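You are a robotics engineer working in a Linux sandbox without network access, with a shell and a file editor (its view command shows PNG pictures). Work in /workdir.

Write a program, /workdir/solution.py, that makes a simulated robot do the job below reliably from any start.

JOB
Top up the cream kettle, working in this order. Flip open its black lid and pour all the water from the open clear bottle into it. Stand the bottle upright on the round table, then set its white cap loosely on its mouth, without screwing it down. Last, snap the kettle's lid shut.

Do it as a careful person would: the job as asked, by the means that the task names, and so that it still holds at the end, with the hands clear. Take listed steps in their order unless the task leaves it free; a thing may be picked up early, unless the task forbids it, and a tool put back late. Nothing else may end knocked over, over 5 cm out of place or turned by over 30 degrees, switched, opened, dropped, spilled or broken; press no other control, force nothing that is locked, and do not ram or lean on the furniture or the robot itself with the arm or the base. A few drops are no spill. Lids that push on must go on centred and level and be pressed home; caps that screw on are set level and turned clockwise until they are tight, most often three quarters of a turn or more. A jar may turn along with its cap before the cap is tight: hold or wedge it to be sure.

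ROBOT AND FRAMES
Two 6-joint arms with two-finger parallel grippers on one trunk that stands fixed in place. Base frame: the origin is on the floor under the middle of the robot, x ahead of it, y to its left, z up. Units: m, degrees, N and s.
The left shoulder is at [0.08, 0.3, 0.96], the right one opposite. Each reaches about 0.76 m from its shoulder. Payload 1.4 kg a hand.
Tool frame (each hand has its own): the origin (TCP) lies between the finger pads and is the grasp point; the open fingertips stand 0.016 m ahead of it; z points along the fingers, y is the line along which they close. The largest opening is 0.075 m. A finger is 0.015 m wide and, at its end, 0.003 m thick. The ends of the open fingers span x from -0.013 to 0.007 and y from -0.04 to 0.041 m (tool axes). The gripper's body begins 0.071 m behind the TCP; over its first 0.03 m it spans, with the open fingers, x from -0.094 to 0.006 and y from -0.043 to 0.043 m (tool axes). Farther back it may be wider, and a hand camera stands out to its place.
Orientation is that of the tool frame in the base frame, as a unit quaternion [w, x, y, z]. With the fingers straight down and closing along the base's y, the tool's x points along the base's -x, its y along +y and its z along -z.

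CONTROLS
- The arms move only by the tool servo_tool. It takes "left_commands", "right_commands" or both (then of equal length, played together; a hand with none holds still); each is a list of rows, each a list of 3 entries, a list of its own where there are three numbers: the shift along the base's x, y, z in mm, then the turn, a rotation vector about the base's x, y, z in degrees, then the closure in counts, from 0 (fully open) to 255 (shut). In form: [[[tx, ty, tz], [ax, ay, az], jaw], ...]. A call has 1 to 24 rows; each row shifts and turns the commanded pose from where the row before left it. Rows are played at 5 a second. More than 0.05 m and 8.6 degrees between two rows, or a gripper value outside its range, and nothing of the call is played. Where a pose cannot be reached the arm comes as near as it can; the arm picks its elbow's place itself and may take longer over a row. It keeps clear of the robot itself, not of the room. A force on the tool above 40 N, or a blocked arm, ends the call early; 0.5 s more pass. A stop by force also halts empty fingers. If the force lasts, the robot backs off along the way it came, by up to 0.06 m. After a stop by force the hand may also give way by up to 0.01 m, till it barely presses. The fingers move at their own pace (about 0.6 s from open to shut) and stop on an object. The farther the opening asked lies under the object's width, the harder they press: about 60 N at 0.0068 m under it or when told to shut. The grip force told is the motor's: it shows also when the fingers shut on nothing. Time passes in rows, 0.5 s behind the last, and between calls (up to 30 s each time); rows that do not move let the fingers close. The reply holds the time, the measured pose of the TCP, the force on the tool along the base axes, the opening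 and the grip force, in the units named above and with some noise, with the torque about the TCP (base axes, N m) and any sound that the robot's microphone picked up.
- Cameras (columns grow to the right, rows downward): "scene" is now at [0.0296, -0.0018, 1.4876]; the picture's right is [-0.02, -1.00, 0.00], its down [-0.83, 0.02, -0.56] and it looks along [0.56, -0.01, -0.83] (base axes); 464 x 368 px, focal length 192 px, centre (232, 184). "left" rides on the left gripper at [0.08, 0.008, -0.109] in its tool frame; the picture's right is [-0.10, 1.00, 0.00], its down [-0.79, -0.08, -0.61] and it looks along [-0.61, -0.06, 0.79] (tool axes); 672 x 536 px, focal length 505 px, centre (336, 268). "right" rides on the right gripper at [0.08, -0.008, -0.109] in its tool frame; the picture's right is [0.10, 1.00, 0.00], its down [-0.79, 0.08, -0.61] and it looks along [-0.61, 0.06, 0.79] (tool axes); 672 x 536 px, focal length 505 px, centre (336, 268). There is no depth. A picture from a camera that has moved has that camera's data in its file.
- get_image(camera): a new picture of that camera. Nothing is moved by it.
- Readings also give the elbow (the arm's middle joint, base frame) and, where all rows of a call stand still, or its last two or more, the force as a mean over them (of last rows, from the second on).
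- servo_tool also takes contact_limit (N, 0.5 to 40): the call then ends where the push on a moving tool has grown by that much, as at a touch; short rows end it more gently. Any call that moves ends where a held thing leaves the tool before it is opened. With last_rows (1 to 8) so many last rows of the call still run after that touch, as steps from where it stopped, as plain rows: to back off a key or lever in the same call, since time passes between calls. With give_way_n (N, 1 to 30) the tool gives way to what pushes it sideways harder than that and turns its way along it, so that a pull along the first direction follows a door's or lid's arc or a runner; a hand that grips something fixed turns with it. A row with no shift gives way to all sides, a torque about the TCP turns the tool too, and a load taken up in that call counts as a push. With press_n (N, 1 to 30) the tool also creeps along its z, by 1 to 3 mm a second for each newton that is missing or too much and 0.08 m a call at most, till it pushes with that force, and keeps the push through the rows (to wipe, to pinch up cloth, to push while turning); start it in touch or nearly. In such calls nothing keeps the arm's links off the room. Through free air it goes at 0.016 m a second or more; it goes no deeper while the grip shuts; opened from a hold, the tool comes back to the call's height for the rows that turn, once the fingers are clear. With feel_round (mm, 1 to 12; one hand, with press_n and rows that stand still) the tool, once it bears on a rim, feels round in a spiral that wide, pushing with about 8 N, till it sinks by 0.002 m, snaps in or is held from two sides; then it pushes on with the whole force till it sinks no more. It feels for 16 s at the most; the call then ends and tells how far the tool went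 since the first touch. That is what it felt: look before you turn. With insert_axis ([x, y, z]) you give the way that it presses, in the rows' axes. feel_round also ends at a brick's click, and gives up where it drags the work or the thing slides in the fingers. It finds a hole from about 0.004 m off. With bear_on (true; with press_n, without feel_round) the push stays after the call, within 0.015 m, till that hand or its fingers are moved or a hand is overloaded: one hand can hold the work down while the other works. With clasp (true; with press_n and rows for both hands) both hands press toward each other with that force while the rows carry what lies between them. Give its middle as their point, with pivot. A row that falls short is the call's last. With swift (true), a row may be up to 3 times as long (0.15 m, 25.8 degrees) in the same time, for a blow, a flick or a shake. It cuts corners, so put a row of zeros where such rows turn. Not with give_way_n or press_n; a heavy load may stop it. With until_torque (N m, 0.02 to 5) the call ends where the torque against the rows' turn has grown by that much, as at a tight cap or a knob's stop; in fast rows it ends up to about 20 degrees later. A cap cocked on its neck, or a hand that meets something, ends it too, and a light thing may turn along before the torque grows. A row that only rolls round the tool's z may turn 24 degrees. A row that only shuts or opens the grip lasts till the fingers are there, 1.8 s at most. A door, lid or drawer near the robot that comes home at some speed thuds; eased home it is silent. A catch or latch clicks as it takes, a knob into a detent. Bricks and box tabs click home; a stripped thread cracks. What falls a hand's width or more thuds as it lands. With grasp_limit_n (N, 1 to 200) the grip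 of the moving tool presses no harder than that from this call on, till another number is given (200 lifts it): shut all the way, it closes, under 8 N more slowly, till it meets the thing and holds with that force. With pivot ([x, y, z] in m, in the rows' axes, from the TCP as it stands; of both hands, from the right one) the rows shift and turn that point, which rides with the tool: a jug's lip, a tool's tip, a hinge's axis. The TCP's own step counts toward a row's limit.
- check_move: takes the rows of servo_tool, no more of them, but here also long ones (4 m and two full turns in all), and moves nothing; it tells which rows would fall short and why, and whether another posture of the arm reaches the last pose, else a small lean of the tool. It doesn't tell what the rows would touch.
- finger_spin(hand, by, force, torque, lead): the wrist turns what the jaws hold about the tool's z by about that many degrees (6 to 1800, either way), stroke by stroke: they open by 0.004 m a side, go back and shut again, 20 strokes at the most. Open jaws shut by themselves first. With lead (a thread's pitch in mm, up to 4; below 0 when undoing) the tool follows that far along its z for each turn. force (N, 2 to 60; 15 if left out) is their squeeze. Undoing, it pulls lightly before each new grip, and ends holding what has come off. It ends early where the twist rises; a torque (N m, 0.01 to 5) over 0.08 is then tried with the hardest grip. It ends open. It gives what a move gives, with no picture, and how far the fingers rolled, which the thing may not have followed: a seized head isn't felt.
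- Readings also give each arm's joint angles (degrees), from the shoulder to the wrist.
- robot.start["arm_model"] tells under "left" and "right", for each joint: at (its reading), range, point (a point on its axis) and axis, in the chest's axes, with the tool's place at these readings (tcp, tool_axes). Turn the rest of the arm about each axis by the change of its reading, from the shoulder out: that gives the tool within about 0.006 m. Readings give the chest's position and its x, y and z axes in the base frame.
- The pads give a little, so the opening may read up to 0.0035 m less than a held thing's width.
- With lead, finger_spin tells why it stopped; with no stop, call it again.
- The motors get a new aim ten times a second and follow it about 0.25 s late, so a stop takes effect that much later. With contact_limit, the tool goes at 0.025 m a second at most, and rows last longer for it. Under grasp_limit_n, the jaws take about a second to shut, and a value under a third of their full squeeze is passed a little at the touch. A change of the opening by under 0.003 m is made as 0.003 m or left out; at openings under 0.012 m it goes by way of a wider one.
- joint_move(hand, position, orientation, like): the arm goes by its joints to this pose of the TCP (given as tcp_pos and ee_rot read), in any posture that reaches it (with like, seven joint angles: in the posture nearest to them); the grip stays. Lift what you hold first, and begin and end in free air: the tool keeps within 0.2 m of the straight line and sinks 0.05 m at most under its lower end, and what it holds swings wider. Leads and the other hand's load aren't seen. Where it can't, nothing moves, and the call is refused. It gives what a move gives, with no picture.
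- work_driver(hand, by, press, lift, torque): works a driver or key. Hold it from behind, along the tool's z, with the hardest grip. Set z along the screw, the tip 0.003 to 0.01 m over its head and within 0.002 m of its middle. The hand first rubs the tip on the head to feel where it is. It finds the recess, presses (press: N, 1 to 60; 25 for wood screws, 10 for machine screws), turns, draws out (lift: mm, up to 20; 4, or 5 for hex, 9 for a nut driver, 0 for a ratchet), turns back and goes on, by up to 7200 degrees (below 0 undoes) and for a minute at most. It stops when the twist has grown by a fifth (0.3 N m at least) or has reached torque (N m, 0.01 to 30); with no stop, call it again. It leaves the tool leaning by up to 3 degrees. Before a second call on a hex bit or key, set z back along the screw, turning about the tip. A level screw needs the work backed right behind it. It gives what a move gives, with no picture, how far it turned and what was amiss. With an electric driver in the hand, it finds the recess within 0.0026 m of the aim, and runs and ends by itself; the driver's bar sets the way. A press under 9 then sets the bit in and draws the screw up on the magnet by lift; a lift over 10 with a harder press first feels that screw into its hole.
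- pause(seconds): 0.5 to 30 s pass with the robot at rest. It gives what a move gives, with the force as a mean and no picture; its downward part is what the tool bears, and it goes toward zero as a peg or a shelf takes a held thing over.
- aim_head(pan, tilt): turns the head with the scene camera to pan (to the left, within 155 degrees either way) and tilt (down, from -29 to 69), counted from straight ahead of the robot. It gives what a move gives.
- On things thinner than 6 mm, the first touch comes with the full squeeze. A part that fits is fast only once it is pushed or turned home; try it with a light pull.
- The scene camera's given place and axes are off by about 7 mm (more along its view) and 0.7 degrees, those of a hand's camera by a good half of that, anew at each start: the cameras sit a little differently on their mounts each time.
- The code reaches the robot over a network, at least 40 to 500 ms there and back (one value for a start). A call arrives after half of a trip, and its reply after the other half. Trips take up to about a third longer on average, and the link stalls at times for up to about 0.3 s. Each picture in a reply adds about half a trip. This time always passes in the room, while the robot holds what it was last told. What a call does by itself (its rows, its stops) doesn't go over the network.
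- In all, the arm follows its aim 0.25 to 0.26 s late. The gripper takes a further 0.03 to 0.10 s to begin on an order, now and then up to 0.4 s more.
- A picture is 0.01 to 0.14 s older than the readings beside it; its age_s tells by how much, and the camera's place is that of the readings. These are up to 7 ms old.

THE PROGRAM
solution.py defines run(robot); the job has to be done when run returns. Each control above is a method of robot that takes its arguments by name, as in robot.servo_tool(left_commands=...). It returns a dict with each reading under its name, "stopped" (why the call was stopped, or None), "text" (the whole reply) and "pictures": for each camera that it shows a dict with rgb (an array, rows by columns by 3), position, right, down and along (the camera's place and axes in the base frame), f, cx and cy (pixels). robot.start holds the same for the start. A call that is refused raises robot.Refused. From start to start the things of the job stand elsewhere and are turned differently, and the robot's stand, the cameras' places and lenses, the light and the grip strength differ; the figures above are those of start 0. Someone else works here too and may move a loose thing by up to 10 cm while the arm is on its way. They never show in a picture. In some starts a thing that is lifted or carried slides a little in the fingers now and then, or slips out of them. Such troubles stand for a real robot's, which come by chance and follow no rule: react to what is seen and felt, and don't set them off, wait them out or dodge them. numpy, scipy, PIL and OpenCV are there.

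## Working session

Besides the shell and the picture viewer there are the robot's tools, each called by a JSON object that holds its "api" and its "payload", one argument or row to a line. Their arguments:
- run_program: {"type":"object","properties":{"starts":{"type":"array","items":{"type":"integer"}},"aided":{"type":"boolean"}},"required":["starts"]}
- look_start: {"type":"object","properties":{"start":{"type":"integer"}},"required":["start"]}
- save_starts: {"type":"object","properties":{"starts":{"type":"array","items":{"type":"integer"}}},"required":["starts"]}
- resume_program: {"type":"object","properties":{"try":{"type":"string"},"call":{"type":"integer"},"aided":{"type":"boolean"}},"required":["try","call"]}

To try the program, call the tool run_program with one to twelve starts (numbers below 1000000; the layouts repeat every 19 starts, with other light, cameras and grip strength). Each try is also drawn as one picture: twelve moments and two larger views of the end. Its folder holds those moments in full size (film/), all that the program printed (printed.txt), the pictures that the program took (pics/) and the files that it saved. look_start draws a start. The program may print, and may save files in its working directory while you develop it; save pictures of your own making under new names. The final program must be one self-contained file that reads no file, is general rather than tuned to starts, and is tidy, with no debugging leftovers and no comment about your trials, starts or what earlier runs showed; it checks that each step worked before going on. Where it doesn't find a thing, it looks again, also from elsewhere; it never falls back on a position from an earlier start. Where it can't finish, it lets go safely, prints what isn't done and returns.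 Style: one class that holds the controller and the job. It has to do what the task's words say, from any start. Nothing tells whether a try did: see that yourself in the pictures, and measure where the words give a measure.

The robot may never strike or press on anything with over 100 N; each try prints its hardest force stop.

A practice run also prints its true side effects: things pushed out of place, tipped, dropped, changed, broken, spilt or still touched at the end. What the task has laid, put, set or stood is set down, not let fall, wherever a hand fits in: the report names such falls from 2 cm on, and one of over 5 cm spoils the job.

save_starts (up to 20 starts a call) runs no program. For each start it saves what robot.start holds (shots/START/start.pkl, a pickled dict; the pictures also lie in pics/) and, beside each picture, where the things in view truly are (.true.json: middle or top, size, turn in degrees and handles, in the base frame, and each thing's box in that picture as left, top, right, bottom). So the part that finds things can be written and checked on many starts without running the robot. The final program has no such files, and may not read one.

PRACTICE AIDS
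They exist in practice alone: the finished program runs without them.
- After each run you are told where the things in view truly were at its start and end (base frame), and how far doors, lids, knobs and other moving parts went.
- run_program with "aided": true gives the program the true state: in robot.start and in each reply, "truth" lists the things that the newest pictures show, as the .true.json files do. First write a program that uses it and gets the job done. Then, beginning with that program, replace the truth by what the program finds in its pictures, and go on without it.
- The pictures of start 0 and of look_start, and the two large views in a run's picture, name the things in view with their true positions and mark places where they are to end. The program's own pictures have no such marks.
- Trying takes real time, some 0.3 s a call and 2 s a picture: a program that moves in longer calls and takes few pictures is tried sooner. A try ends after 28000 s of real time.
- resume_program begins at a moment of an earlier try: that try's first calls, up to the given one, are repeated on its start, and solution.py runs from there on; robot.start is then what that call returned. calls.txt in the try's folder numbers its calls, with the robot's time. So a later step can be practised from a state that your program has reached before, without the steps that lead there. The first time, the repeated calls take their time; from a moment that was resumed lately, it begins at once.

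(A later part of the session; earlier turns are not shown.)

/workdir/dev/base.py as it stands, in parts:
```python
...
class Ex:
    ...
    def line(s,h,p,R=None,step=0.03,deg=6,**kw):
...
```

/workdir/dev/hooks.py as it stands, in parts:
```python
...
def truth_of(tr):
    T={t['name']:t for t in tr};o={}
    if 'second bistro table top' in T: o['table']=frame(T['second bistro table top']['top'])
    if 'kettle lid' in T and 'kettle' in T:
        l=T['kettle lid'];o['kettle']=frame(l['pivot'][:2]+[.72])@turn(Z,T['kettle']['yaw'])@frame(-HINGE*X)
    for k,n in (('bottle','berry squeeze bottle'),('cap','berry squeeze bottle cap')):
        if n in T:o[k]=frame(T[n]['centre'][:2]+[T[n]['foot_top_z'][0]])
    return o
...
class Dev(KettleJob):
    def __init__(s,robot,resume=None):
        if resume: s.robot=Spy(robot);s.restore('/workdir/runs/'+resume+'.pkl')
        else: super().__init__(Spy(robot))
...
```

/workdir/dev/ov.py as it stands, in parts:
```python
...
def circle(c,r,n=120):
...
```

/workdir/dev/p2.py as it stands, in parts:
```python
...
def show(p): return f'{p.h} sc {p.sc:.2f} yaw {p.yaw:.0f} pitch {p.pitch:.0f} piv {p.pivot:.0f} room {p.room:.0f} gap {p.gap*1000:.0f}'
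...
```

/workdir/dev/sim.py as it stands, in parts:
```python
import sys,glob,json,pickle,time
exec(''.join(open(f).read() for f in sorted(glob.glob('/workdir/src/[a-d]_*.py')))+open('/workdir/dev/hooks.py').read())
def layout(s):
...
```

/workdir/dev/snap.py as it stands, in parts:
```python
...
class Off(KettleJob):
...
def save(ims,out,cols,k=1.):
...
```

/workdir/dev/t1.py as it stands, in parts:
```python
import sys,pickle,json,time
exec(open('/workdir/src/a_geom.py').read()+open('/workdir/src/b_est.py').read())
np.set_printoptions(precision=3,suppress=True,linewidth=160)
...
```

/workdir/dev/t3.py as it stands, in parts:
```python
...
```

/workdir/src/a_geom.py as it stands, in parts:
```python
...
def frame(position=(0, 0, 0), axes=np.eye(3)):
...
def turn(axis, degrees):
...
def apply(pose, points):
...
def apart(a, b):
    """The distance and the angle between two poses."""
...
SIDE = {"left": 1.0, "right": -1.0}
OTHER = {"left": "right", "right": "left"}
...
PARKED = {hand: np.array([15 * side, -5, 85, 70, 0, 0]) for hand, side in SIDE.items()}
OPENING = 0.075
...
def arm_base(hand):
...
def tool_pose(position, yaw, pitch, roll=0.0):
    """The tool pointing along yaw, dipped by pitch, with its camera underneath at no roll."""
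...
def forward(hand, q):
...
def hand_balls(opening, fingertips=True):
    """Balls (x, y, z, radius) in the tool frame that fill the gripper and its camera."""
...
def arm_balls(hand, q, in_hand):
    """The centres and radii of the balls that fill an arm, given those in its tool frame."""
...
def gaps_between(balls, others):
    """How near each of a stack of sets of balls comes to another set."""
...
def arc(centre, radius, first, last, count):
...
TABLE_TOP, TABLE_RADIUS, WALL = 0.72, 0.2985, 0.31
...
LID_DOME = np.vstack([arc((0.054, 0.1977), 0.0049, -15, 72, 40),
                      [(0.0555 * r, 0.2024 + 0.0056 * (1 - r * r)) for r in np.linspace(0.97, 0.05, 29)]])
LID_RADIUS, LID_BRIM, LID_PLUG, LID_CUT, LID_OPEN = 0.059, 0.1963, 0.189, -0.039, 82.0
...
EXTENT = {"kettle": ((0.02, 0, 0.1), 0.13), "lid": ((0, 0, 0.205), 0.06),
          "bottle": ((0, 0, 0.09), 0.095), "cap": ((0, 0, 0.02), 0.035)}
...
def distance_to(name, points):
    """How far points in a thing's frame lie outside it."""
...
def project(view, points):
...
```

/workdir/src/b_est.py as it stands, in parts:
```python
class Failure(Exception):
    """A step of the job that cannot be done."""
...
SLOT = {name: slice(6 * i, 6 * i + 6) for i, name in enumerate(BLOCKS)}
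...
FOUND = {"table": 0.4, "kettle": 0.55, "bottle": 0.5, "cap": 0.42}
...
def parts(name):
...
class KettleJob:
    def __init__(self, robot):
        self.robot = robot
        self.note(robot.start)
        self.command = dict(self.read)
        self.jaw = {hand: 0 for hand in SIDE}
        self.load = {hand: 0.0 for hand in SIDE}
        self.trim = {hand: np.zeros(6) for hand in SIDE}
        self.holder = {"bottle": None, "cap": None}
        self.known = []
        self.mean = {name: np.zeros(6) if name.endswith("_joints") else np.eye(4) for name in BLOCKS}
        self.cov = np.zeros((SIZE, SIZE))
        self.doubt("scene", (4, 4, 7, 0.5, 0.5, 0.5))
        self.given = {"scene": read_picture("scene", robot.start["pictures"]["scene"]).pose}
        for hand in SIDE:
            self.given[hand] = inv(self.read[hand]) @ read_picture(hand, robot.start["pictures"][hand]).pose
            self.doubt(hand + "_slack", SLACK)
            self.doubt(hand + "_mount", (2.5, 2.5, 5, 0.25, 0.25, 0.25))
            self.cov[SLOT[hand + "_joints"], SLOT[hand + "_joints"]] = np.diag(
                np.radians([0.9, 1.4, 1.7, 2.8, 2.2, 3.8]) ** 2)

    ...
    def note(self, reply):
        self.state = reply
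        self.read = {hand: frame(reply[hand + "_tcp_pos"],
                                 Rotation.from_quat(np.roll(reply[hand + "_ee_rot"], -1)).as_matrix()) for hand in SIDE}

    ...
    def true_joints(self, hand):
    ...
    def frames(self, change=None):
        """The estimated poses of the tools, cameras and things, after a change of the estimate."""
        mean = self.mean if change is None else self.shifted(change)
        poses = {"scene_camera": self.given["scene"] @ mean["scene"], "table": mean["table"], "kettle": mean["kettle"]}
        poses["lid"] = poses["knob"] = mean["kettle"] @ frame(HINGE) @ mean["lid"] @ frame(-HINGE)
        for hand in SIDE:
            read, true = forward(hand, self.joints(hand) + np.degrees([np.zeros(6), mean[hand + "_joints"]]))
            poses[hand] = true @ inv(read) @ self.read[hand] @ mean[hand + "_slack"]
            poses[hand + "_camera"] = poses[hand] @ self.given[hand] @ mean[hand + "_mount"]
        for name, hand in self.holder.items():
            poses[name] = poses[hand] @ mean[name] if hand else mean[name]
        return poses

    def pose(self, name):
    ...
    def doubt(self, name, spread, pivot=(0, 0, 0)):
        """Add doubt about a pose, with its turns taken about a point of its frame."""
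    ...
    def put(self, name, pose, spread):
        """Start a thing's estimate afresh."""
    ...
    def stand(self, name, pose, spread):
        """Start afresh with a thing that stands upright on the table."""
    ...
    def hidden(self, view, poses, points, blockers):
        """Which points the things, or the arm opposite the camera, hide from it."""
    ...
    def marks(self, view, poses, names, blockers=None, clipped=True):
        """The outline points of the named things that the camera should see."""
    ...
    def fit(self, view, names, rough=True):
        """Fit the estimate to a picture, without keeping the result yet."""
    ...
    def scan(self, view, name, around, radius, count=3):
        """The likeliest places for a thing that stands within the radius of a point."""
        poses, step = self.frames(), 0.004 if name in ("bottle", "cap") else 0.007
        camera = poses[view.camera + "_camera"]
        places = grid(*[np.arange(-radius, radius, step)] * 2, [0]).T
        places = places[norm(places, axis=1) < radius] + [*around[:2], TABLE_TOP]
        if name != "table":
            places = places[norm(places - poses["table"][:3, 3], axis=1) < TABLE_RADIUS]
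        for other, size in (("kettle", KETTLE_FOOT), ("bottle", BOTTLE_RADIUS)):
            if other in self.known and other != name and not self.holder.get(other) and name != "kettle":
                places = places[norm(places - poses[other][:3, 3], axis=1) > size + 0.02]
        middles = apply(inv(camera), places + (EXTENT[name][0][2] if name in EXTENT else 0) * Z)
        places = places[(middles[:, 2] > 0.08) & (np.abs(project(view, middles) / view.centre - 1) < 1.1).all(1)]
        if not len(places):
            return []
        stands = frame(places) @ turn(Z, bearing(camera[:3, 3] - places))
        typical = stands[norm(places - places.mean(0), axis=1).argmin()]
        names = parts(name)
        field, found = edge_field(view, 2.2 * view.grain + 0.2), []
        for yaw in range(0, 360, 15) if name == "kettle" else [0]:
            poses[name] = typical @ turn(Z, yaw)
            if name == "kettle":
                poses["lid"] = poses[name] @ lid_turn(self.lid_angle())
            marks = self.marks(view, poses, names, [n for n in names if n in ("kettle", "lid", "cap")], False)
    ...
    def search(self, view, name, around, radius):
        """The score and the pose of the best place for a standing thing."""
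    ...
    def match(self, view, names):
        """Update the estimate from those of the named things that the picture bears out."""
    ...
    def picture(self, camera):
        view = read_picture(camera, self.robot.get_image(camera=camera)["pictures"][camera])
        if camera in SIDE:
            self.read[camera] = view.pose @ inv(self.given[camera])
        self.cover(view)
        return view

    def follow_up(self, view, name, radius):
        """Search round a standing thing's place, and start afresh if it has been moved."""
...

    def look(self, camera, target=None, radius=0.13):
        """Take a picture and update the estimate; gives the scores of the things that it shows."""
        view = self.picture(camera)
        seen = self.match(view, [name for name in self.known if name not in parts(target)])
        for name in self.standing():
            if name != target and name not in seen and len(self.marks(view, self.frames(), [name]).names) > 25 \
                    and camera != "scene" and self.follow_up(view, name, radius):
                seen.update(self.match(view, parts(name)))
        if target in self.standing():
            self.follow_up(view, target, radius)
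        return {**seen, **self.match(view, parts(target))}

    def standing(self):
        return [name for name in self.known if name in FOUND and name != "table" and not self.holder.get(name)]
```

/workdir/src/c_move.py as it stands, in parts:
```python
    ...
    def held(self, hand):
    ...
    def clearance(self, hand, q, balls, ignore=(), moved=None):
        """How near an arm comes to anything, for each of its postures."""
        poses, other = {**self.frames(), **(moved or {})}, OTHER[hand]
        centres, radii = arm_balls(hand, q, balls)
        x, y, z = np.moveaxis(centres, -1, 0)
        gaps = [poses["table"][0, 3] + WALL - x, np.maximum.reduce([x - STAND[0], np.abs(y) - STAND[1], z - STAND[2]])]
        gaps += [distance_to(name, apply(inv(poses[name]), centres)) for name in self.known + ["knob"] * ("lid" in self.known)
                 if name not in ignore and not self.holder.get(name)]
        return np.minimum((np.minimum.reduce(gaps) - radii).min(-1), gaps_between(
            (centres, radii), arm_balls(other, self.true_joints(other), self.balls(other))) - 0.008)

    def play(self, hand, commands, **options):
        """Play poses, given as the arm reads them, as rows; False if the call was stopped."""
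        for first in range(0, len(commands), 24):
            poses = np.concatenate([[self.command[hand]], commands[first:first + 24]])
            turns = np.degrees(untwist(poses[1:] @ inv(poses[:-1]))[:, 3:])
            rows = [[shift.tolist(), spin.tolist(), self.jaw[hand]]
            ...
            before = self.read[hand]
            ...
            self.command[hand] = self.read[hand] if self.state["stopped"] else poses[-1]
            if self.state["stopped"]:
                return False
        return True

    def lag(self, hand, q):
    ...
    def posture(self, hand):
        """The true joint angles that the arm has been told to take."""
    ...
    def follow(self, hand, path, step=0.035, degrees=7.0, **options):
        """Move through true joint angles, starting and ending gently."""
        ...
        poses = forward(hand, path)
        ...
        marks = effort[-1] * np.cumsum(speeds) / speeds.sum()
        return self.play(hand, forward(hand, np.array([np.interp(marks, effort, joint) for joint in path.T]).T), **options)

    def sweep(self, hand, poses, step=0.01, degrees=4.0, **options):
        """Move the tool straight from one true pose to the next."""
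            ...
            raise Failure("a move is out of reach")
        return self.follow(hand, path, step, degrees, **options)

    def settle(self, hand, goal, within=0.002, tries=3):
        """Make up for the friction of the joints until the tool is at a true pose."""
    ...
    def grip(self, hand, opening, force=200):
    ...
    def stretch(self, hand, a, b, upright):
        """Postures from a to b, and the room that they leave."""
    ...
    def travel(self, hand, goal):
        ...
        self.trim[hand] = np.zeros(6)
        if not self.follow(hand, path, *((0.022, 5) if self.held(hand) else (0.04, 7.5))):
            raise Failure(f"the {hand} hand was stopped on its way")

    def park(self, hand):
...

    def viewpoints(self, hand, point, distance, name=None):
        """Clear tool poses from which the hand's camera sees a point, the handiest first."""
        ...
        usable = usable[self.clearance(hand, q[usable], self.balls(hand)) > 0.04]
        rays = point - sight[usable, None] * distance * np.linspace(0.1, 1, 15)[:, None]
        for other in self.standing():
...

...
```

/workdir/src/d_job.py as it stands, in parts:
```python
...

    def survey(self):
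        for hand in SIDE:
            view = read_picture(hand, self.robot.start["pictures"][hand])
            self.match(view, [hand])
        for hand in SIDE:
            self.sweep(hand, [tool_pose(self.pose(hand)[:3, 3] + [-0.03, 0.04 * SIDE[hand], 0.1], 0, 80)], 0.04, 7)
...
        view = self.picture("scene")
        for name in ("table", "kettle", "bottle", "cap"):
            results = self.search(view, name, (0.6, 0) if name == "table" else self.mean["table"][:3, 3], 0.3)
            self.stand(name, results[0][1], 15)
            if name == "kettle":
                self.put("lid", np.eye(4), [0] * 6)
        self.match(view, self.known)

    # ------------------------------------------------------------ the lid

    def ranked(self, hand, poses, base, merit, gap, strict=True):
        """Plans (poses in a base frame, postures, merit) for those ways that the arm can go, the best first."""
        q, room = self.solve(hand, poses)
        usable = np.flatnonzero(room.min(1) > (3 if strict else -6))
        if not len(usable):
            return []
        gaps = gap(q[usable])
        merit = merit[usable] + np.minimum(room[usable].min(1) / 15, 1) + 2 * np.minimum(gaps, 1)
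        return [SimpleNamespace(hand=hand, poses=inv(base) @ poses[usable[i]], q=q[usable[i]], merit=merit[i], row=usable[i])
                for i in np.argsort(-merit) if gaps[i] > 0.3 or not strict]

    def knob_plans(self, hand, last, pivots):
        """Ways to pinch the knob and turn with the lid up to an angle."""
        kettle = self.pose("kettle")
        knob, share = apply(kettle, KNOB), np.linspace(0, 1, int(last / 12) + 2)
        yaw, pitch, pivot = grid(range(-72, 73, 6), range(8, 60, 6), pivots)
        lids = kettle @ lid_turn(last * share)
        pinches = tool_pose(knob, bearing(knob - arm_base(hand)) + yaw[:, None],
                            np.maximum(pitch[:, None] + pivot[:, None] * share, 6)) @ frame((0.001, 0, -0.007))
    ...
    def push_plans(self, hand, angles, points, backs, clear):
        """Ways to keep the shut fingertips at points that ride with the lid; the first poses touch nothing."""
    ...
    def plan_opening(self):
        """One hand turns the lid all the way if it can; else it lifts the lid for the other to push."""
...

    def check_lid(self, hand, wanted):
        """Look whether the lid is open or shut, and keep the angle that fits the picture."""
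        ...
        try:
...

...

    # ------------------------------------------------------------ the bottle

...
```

View /tmp/m.png

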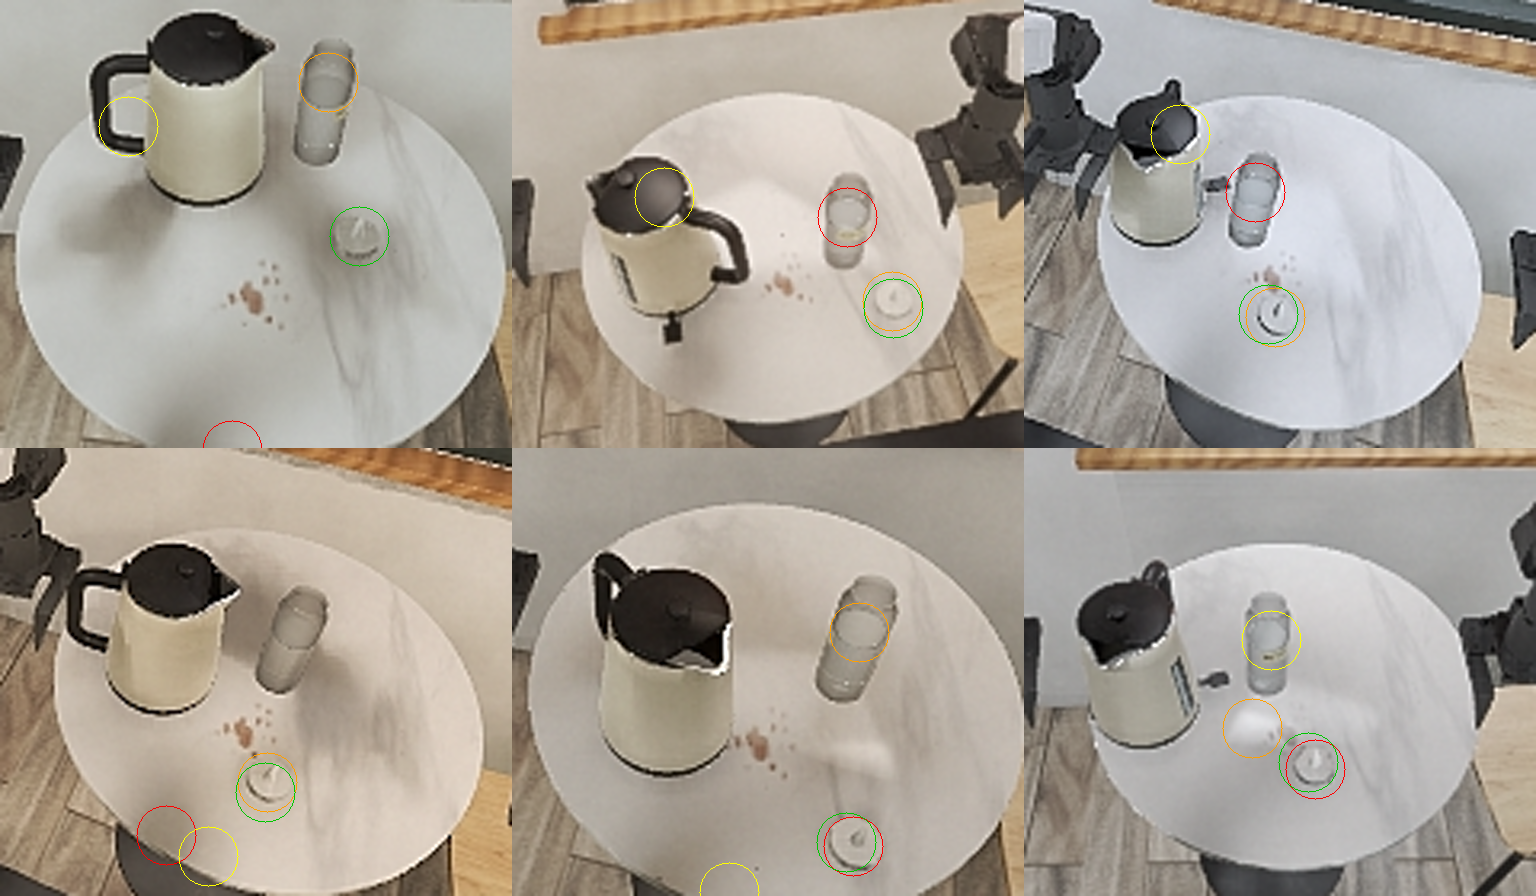

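```bash
cd /workdir && python3 - <<'EOF'
s=open('src/b_est.py').read()
a=s.index('''        if name != "table":
            places = places[norm''');b=s.index('''        if not len(places):
            return []''')
s=s[:a]+'''        if name != "table":
            places = places[norm(places - poses["table"][:3, 3], axis=1) < TABLE_RADIUS - 0.03]
            middles = apply(inv(camera), places + EXTENT[name][0][2] * Z)
            places = places[(middles[:, 2] > 0.08) & (np.abs(project(view, middles) / view.centre - 1) < 1.1).all(1)]
        if name in ("bottle", "cap"):
            others = [other for other in ("kettle", "bottle") if other != name and other in self.standing()]
            for other in others:
                places = places[distance_to(other, apply(inv(poses[other]), places + 0.01 * Z)) > 0.02]
            places = places[~self.hidden(view, poses, places + EXTENT[name][0][2] * Z, others)]
'''+s[b:]
s=s.replace('''        for name, hand in self.holder.items():
            poses[name] = poses[hand] @ mean[name] if hand else mean[name]''','''        for name, holder in self.holder.items():
            poses[name] = poses[holder] @ mean[name] if holder else mean[name]''')
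s=s.replace('''        if camera in SIDE:
            self.read[camera] = view.pose @ inv(self.given[camera])
''','''        if camera in SIDE:
            self.read[camera] = view.pose @ inv(self.given[camera])
        else:
            self.given[camera] = view.pose
''')
a=s.index('    def look(')
s=s[:a]+'''    def look(self, camera, target=None, radius=0.13):
        """Take a picture and update the estimate; gives the scores of the things that it shows."""
        view = self.view = self.picture(camera)
        seen = self.match(view, [name for name in self.known if name not in parts(target)])
        for name in self.standing():
            if name != target and name not in seen and len(self.marks(view, self.frames(), [name]).names) > 25 \\
                    and camera != "scene" and self.follow_up(view, name, 0.13):
                seen.update(self.match(view, parts(name)))
        if target in self.standing():
            self.follow_up(view, target, radius)
        return {**seen, **self.match(view, parts(target))}

    def standing(self):
        return [name for name in self.known if name in FOUND and name != "table" and not self.holder.get(name)]
'''
s=s.replace('''        self.known = []
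''','''        self.known, self.view, self.heard = [], None, ""
''')
s=s.replace('''        self.state = reply
''','''        self.state = reply
''')
open('src/b_est.py','w').write(s)

s=open('src/c_move.py').read()
s=s.replace("if name not in ignore and not self.holder.get(name)]","if name not in ignore and self.holder.get(name) not in SIDE]")
s=s.replace('''as rows; False if the call was stopped."""''','''as rows."""''')
s=s.replace('''            if self.state["stopped"]:
                return False
        return True
''','''            self.heard += str(self.state.get("heard") or "")
            if self.state["stopped"]:
                raise Failure(f"the {hand} hand was stopped ({self.state['stopped']})")
''')
s=s.replace("        return self.play(hand, forward(hand, np.array(","        self.play(hand, forward(hand, np.array(")
s=s.replace("        return self.follow(hand, path, step, degrees, **options)","        self.follow(hand, path, step, degrees, **options)")
s=s.replace('''        if not self.follow(hand, path, *((0.022, 5) if self.held(hand) else (0.04, 7.5))):
            raise Failure(f"the {hand} hand was stopped on its way")
''','''        self.follow(hand, path, *((0.022, 5) if self.held(hand) else (0.04, 7.5)))
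''')
s=s.replace('''        self.travel(hand, forward(hand, PARKED[hand]))
''','''        if np.abs(self.posture(hand) - PARKED[hand]).max() > 6:
            self.travel(hand, forward(hand, PARKED[hand]))
''')
a=s.index('''        rays = point - sight[usable''')
s=s[:a]+'''        rays = point - sight[usable, None] * distance * np.linspace(0.15, 1, 15)[:, None]
        for other in self.standing():
            if other != name:
                cost[usable] += 2 * (distance_to(other, apply(inv(self.pose(other)), rays)) < 0.03).any(1)
        if len(usable):
            other = OTHER[hand]
            arm = arm_balls(other, self.true_joints(other), hand_balls(OPENING))
            cost[usable] += 2 * np.clip(1 - gaps_between((rays[:, 2:], np.zeros(13)), arm) / 0.03, 0, 1)
        return tools[usable[np.argsort(cost[usable])]]

    def look_at(self, hand, name, point, distance, choice=0, radius=0.13):
        """Look at a point with a hand's camera; tells whether the thing was seen."""
        places = self.viewpoints(hand, point, distance, name)
        if not len(places):
            return False
        self.travel(hand, places[min(choice, len(places) - 1)])
        return self.look(hand, name, radius).get(name, 0) > FOUND[name] - 0.05

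    def inspect(self, hand, name, height, distance):
        """Look at a thing with a hand's camera, from other places if it doesn't show."""
        for attempt in range(3):
            point = apply(self.pose(name), height * Z)
            if self.look_at(hand, name, point, distance * (1 + 0.2 * attempt), 12 * attempt):
                return
        raise Failure(f"the {name} is not to be seen")

    def approach(self, name, plan, steps):
        """Close in on a plan's grasp, looking from each of the distances on the way."""
        hand, grasp = plan.hand, plan.poses[1]
        for back in [*steps, 0]:
            distance, angle = apart(plan.base, self.pose(name))
            if distance > 0.02 or angle > 10:
                raise Failure(f"the {name} has been moved")
            goal = self.pose(name) @ grasp @ frame(-back * Z)
            if back == steps[0]:
                self.travel(hand, goal)
            else:
                self.sweep(hand, [goal], 0.01)
                self.settle(hand, goal, *((0.003, 1) if back else (0.002, 3)))
            if back and not set(parts(name)) & set(self.look(hand, name)):
                raise Failure(f"the {name} is not in front of the hand")
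'''
open('src/c_move.py','w').write(s)

s=open('src/d_job.py').read()
a=s.index('    def survey(');b=s.index('    # ------------------------------------------------------------ the lid')
s=s[:a]+'''    def survey(self):
        """Lift the hands out of the view, then find the table and the things on it."""
        if not self.known:
            for hand in SIDE:
                self.match(self.picture(hand), [hand])
                self.sweep(hand, [tool_pose(self.pose(hand)[:3, 3] + [-0.03, 0.04 * SIDE[hand], 0.1], 0, 80)], 0.04, 7)
                self.follow(hand, self.stretch(hand, self.posture(hand), PARKED[hand], False)[0])
        for pan, tilt in ((0, 50), (-15, 42), (15, 58)):
            self.note(self.robot.aim_head(pan=pan, tilt=tilt))
            view, self.known, scores = self.picture("scene"), [], []
            for name in FOUND:
                score, place = self.search(view, name, (0.6, 0, 0) if name == "table" else self.mean["table"][:3, 3], 0.3)
                self.stand(name, place, 15)
                scores.append(score / FOUND[name])
            self.put("lid", np.eye(4), [0] * 6)
            if min(scores[:3]) > 0.8:
                self.match(view, self.known)
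                return self.find(self.standing())
        raise Failure("the table with the kettle and the bottle is not to be seen")

    def find(self, names):
        """Make sure of standing things with the hands' cameras, searching the whole table if need be."""
        corners = self.pose("table")[:3, 3] + np.insert(arc(0, 0.17, 210, 510, 6), 2, 0, 1)
        for name in names:
            for attempt, corner in enumerate([None, None, *corners]):
                point = apply(self.pose(name), EXTENT[name][0]) if corner is None else corner
                hand = min((hand for hand in SIDE if not self.held(hand)), key=lambda hand: norm(point - arm_base(hand)))
                if not self.held(OTHER[hand]):
                    self.park(OTHER[hand])
                if self.look_at(hand, name, point, 0.34, 12 * (attempt == 1), 2 * TABLE_RADIUS):
                    break
            else:
                raise Failure(f"the {name} is not to be found")

'''+s[b:]
s=s.replace("SimpleNamespace(hand=hand, poses=inv(base) @ poses[usable[i]], q=q[usable[i]], merit=merit[i], row=usable[i])",
 "SimpleNamespace(hand=hand, base=base, poses=inv(base) @ poses[usable[i]], q=q[usable[i]], merit=merit[i],\n                                row=usable[i])")
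a=s.index('    def check_lid(');b=s.index('    # ------------------------------------------------------------ the bottle')
s=s[:a]+'''    def lid_is_open(self, hand):
        """Look whether the lid is open or shut, and keep the angle that fits the picture."""
        for attempt in range(3):
            self.known.remove("lid")
            try:
                self.doubt("kettle", (2, 2, 0, 0, 0, 1))
                seen = self.look_at(hand, "kettle", apply(self.pose("kettle"), 0.18 * Z), 0.33, 12 * attempt)
            finally:
                self.known.append("lid")
        raise Failure("the lid is not to be seen")

    def open_lid(self):
        plan, push = self.plan_opening()
        hand = plan.hand
        if push:
            self.park(hand)
            self.inspect(push.hand, "kettle", 0.12, 0.34)
        self.park(OTHER[hand])
        self.inspect(hand, "kettle", 0.12, 0.34)
        self.approach("kettle", plan, (0.07, 0.03))
        kettle = self.pose("kettle")
        if not 0.017 < self.grip(hand, 0, 20) < 0.028:
            raise Failure("the knob is not between the fingers")
        self.sweep(hand, kettle @ plan.poses[2:-1])
        if push:
            self.put("lid", turn(Y, plan.angle), [0] * 6)
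            self.settle(hand, kettle @ plan.poses[-2], 0.003, 2)
            self.grip(push.hand, 0)
            self.travel(push.hand, kettle @ push.poses[0])
            self.settle(push.hand, kettle @ push.poses[0], 0.003, 1)
            self.sweep(push.hand, kettle @ push.poses[1:2])
            self.settle(push.hand, kettle @ push.poses[1], 0.003, 1)
        self.grip(hand, 0.05)
        self.sweep(hand, kettle @ plan.poses[-1:], 0.015)
        if push:
            self.park(hand)
            self.sweep(push.hand, kettle @ push.poses[2:-1], 0.008)
            self.sweep(push.hand, kettle @ push.poses[-1:], 0.015)
            self.grip(push.hand, OPENING)
        self.put("lid", turn(Y, LID_OPEN), [0] * 6)
        self.grip(hand, OPENING)
        if not self.lid_is_open((push or plan).hand):
            raise Failure("the lid has not stayed open")

    def shut_lid(self):
        top = LID_DOME[-1, 1]
        points = np.array([[(x, y, top + above) for above in (0.025, 0.004, 0.002, 0.004, 0.05)]
                           for x, y in ((-0.025, -0.025), (-0.025, 0.025), (-0.012, -0.04), (-0.012, 0.04))])
        for hand in SIDE:
            self.park(hand)
        plan = best([plan for hand in SIDE for plan in self.push_plans(
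            hand, (LID_OPEN, LID_OPEN, 68, 52, 52), points, (0, 0, 0, 0, 0.03), 1)[:1]], "the open lid is out of reach")
        hand = plan.hand
        self.inspect(hand, "kettle", 0.17, 0.33)
        kettle = self.pose("kettle")
        self.grip(hand, 0)
        self.travel(hand, kettle @ plan.poses[0])
        self.settle(hand, kettle @ plan.poses[0], 0.003, 1)
        self.heard = ""
        self.sweep(hand, kettle @ plan.poses[1:], 0.008)
        self.grip(hand, OPENING)
        if self.lid_is_open(hand):
            raise Failure("the lid is still open")

'''+s[b:]
open('src/d_job.py','w').write(s)
EOF
cat > dev/t4.py <<'EOF'
from snap import *
ims=[]
for f in ['010_start5/snap_%03d'%i for i in (7,9,12,24,26,28,35)]+['011_start5/snap_%03d'%i for i in (28,75,76)]+['014_start5/snap_%03d'%i for i in (92,)]+[x[14:-4] for x in sorted(glob.glob('/workdir/runs/00[6-9]_start0/snap*'))]:
    try: j=Off('/workdir/runs/'+f+'.pkl')
    except Exception as e: print(f,e);continue
    if 'kettle' not in j.known: continue
    j.load={h:0. for h in SIDE};j.trim={h:np.zeros(6) for h in SIDE}
    now=[t['now'] for t in j.truth if t['name']=='kettle lid']
    v=j.picture(j.cam);j.match(v,[n for n in j.known if n!='lid']);o=[]
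    for a in (0,82):
        j.put('lid',turn(Y,a),[0,0,0,0,2,0]);r=j.fit(v,['lid']);o.append('%d: %.2f n%d d%.1f'%(a,r.scores['lid'],r.counts['lid'],np.degrees(r.change[SLOT['lid']][4])))
    print(f,j.cam,now,*o)
EOF
cd dev && python3 t3.py | cut -d'|' -f3- && python3 t4.py
```

```text
 bottle 0.61/17 0.43/62 0.36/30 | cap 0.51/13 0.47/95 -0.03/226 1.3s
 bottle 0.72/4 0.56/27 0.54/17 | cap 0.63/5 0.01/443 -0.04/422 1.4s
 bottle 0.69/8 0.53/20 0.45/46 | cap 0.48/9 0.29/286 0.27/293 1.4s
 bottle 0.65/10 0.47/45 0.27/258 | cap 0.28/256 0.08/345 0.02/361 1.4s
 bottle 0.63/2 0.44/37 0.41/317 | cap 0.46/11 0.34/60 0.30/56 1.2s
 bottle 0.53/3 0.40/27 0.36/365 | cap 0.41/2 0.29/301 0.26/243 1.2s
 bottle 0.71/7 0.56/23 0.46/21 | cap 0.38/9 0.25/332 0.22/482 1.2s
 bottle 0.64/6 0.51/18 0.38/50 | cap 0.53/4 0.26/56 0.05/410 1.2s
 bottle 0.68/12 0.60/43 0.39/174 | cap 0.58/9 0.27/288 0.08/298 1.3s
 bottle 0.67/7 0.52/54 0.43/56 | cap 0.67/7 0.33/55 0.27/109 1.4s
 bottle 0.75/5 0.51/32 0.46/66 | cap 0.64/4 0.26/80 0.20/156 1.2s
 bottle 0.65/0 0.44/231 0.37/38 | cap 0.41/3 0.31/141 0.28/404 1.4s
 bottle 0.64/7 0.49/23 0.37/46 | cap 0.55/3 0.31/247 0.28/79 1.2s
 bottle 0.68/10 0.40/143 0.35/421 | cap 0.64/11 0.34/340 0.25/129 1.4s
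 bottle 0.61/3 0.48/31 0.35/198 | cap 0.56/5 0.45/128 0.11/414 1.3s
 bottle 0.59/39 0.58/6 0.40/173 | cap 0.51/9 0.33/256 0.08/270 1.5s
 bottle 0.64/10 0.56/33 0.42/50 | cap 0.30/11 0.27/118 0.22/124 1.3s
 bottle 0.66/7 0.50/45 0.34/226 | cap 0.52/7 0.09/207 0.07/175 1.3s
 bottle 0.46/9 0.40/61 0.31/58 | cap 0.42/13 0.33/226 0.05/339 1.4s
010_start5/snap_007 left [-0.0] 0: 0.72 n65 d-0.0 82: 0.17 n29 d5.6
010_start5/snap_009 left [-0.0] 0: 0.51 n83 d-0.2 82: 0.18 n47 d-1.3
010_start5/snap_012 left [-0.0] 0: 0.62 n105 d0.1 82: -0.00 n36 d0.7
010_start5/snap_024 left [82.0] 0: 0.28 n77 d-0.7 82: 0.07 n37 d5.4
010_start5/snap_026 scene [82.0] 0: 0.56 n54 d0.3 82: 0.75 n45 d0.3
010_start5/snap_028 left [82.0] 0: 0.24 n68 d3.1 82: 0.11 n52 d-6.4
010_start5/snap_035 left [-0.0] 0: 0.54 n77 d-0.1 82: 0.04 n59 d-6.0
011_start5/snap_028 right [82.0] 0: 0.00 n0 d0.0 82: 0.00 n0 d0.0
011_start5/snap_075 right [81.8] 0: 0.14 n34 d2.2 82: 0.88 n29 d-0.1
011_start5/snap_076 scene [81.8] 0: 0.46 n48 d0.1 82: 0.81 n49 d0.2
014_start5/snap_092 right [81.8] 0: 0.01 n27 d5.5 82: 0.97 n25 d2.1
006_start0/snap_007 right [-0.0] 0: 0.68 n72 d0.4 82: -0.07 n31 d1.0
006_start0/snap_009 right [-0.0] 0: 0.00 n0 d0.0 82: 0.32 n3 d-0.5
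006_start0/snap_012 left [-0.0] 0: 0.88 n58 d-0.4 82: 0.03 n44 d-0.4
006_start0/snap_014 left [-0.0] 0: 0.96 n62 d-0.1 82: 0.08 n32 d-0.5
006_start0/snap_016 left [-0.0] 0: 0.92 n94 d0.7 82: 0.00 n58 d0.9
006_start0/snap_021 left [-0.0] 0: 0.91 n93 d0.5 82: 0.11 n28 d-0.8
006_start0/snap_024 left [-0.0] 0: 0.88 n83 d0.2 82: 0.14 n21 d-0.5
006_start0/snap_026 left [-0.0] 0: 0.99 n75 d0.5 82: 0.35 n5 d-0.2
006_start0/snap_028 left [-0.0] 0: 0.99 n76 d0.3 82: 0.29 n5 d-0.3
006_start0/snap_030 left [0.0] 0: 0.96 n78 d0.2 82: 0.32 n5 d-0.3
006_start0/snap_032 left [0.6] 0: 0.96 n78 d0.9 82: 0.35 n5 d-0.2
006_start0/snap_034 left [1.5] 0: 0.97 n73 d1.8 82: 0.26 n5 d0.1
006_start0/snap_036 left [5.8] 0: 0.99 n74 d6.3 82: -0.21 n5 d0.0
006_start0/snap_038 left [10.4] 0: 0.98 n70 d10.3 82: 0.10 n5 d0.0
006_start0/snap_040 left [19.5] 0: 0.03 n40 d-7.9 82: 0.11 n16 d-0.4
006_start0/snap_042 left [-0.0] 0: 0.93 n95 d0.7 82: 0.00 n30 d-4.2
006_start0/snap_043 left [-0.0] 0: 0.93 n93 d0.7 82: -0.01 n29 d-3.8
008_start0/snap_027 left [36.8] 0: 0.38 n60 d-2.9 82: -0.05 n55 d1.9
008_start0/snap_029 left [-0.0] 0: 0.91 n57 d0.2 82: -0.01 n41 d3.7
008_start0/snap_037 left [30.7] 0: 0.23 n60 d-5.7 82: -0.04 n28 d2.4
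008_start0/snap_039 left [-0.0] 0: 1.01 n33 d0.4 82: 0.06 n51 d3.5
008_start0/snap_047 left [57.8] 0: 0.24 n10 d-8.2 82: 0.17 n82 d-8.9
008_start0/snap_049 left [-0.0] 0: 1.13 n11 d0.8 82: 0.05 n64 d0.5
008_start0/snap_057 left [59.3] 0: 0.14 n10 d-8.3 82: 0.06 n72 d-1.7
008_start0/snap_059 left [-0.0] 0: 1.06 n15 d0.8 82: 0.06 n61 d-0.8
008_start0/snap_067 left [63.3] 0: 0.11 n9 d-3.8 82: 0.25 n74 d-6.5
008_start0/snap_069 left [-0.0] 0: 1.08 n11 d1.0 82: 0.04 n60 d-1.6
008_start0/snap_073 left [-0.0] 0: 0.90 n83 d0.3 82: 0.20 n20 d-0.1
008_start0/snap_075 left [-0.0] 0: 0.92 n88 d0.2 82: 0.08 n59 d-1.9
008_start0/snap_076 left [-0.0] 0: 0.90 n90 d0.7 82: 0.07 n61 d-2.2
008_start0/snap_078 left [-0.0] 0: 1.09 n23 d-0.2 82: -0.07 n24 d0.3
008_start0/snap_079 scene [-0.0] 0: 0.83 n46 d0.1 82: -0.07 n55 d-0.0
009_start0/snap_028 left [-0.0] 0: 0.47 n77 d-0.5 82: -0.01 n41 d-0.4
009_start0/snap_030 right [-0.0] 0: 0.60 n60 d0.2 82: -0.01 n57 d-4.4
009_start0/snap_034 left [-0.0] 0: 0.69 n60 d0.3 82: -0.14 n29 d0.6
009_start0/snap_035 right [-0.0] 0: 0.74 n53 d0.3 82: -0.03 n56 d-5.8
009_start0/snap_037 right [-0.0] 0: 0.72 n55 d0.3 82: -0.06 n56 d-5.7
009_start0/snap_039 right [-0.0] 0: 0.57 n54 d0.3 82: -0.09 n59 d-5.5
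009_start0/snap_041 right [-0.0] 0: 0.19 n55 d-2.7 82: -0.11 n59 d-5.6
009_start0/snap_043 right [-0.0] 0: 0.18 n58 d-2.6 82: -0.10 n60 d-5.4
009_start0/snap_045 right [-0.0] 0: 0.17 n63 d-2.5 82: -0.10 n59 d-5.4
009_start0/snap_047 right [-0.0] 0: 0.17 n62 d-2.5 82: -0.09 n57 d-5.0
009_start0/snap_049 right [0.1] 0: 0.16 n62 d-2.4 82: -0.09 n57 d-5.1
009_start0/snap_051 right [-0.0] 0: 0.22 n62 d-2.5 82: -0.10 n58 d-5.2
009_start0/snap_053 right [-0.0] 0: 0.16 n73 d-2.3 82: -0.04 n58 d-1.4
009_start0/snap_055 right [-0.0] 0: 0.15 n73 d-2.2 82: -0.11 n53 d-3.1
009_start0/snap_057 right [-0.0] 0: 0.16 n72 d-2.3 82: -0.12 n47 d-2.3
009_start0/snap_059 right [-0.0] 0: 0.17 n73 d-2.3 82: -0.11 n46 d-1.8
009_start0/snap_061 right [-0.0] 0: 0.19 n72 d-2.4 82: -0.09 n58 d-5.6
009_start0/snap_062 right [-0.0] 0: 0.17 n73 d-2.3 82: -0.09 n57 d-5.2
009_start0/snap_064 left [-0.0] 0: 0.27 n62 d1.6 82: 0.06 n49 d0.1
009_start0/snap_065 right [-0.0] 0: 0.14 n67 d-1.9 82: -0.09 n57 d-5.6
009_start0/snap_067 left [-0.0] 0: 0.44 n23 d7.4 82: 0.04 n25 d0.2
```

```bash
cd /workdir/dev && cat >> snap.py <<'EOF'
def overlay(j,v,names,centre,half=90,k=4):
    m=j.marks(v,j.frames(),names);c=project(v,apply(inv(j.pose(j.cam+'_camera')),centre)).astype(int)
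    im=np.pad(np.array(j.pic['rgb'],np.uint8),((300,300),(300,300),(0,0)));im=(255*(im/255.)**.7).astype(np.uint8)
    im=cv2.resize(im[c[1]+300-half:c[1]+300+half,c[0]+300-half:c[0]+300+half],None,fx=k,fy=k,interpolation=cv2.INTER_CUBIC)
    for u,n,d in zip(m.pixels,m.normals,m.dark):
        p=(u-c+half+.5)*k-.5;cv2.circle(im,tuple(p.round().astype(int).tolist()),2,(255,0,0) if d else (0,0,255),-1);cv2.line(im,tuple(p.round().astype(int).tolist()),tuple((p+n*8).round().astype(int).tolist()),(0,255,0))
    return im[::-1,::-1] if j.cam!='scene' else im
EOF
cat > /tmp/d4.py <<'EOF'
import sys;sys.path.insert(0,'/workdir/dev')
from snap import *
ims=[]
for f in ('010_start5/snap_024','010_start5/snap_028'):
    j=Off('/workdir/runs/'+f+'.pkl');v=j.picture(j.cam);j.match(v,[n for n in j.known if n!='lid']);j.put('lid',turn(Y,82),[0]*6)
    ims.append(overlay(j,v,['lid','kettle'],apply(j.pose('lid'),[0.02,0,.2]),130,3))
save(ims,'/tmp/m.png',2)
EOF
python3 /tmp/d4.py
```

```text
(no output)
```

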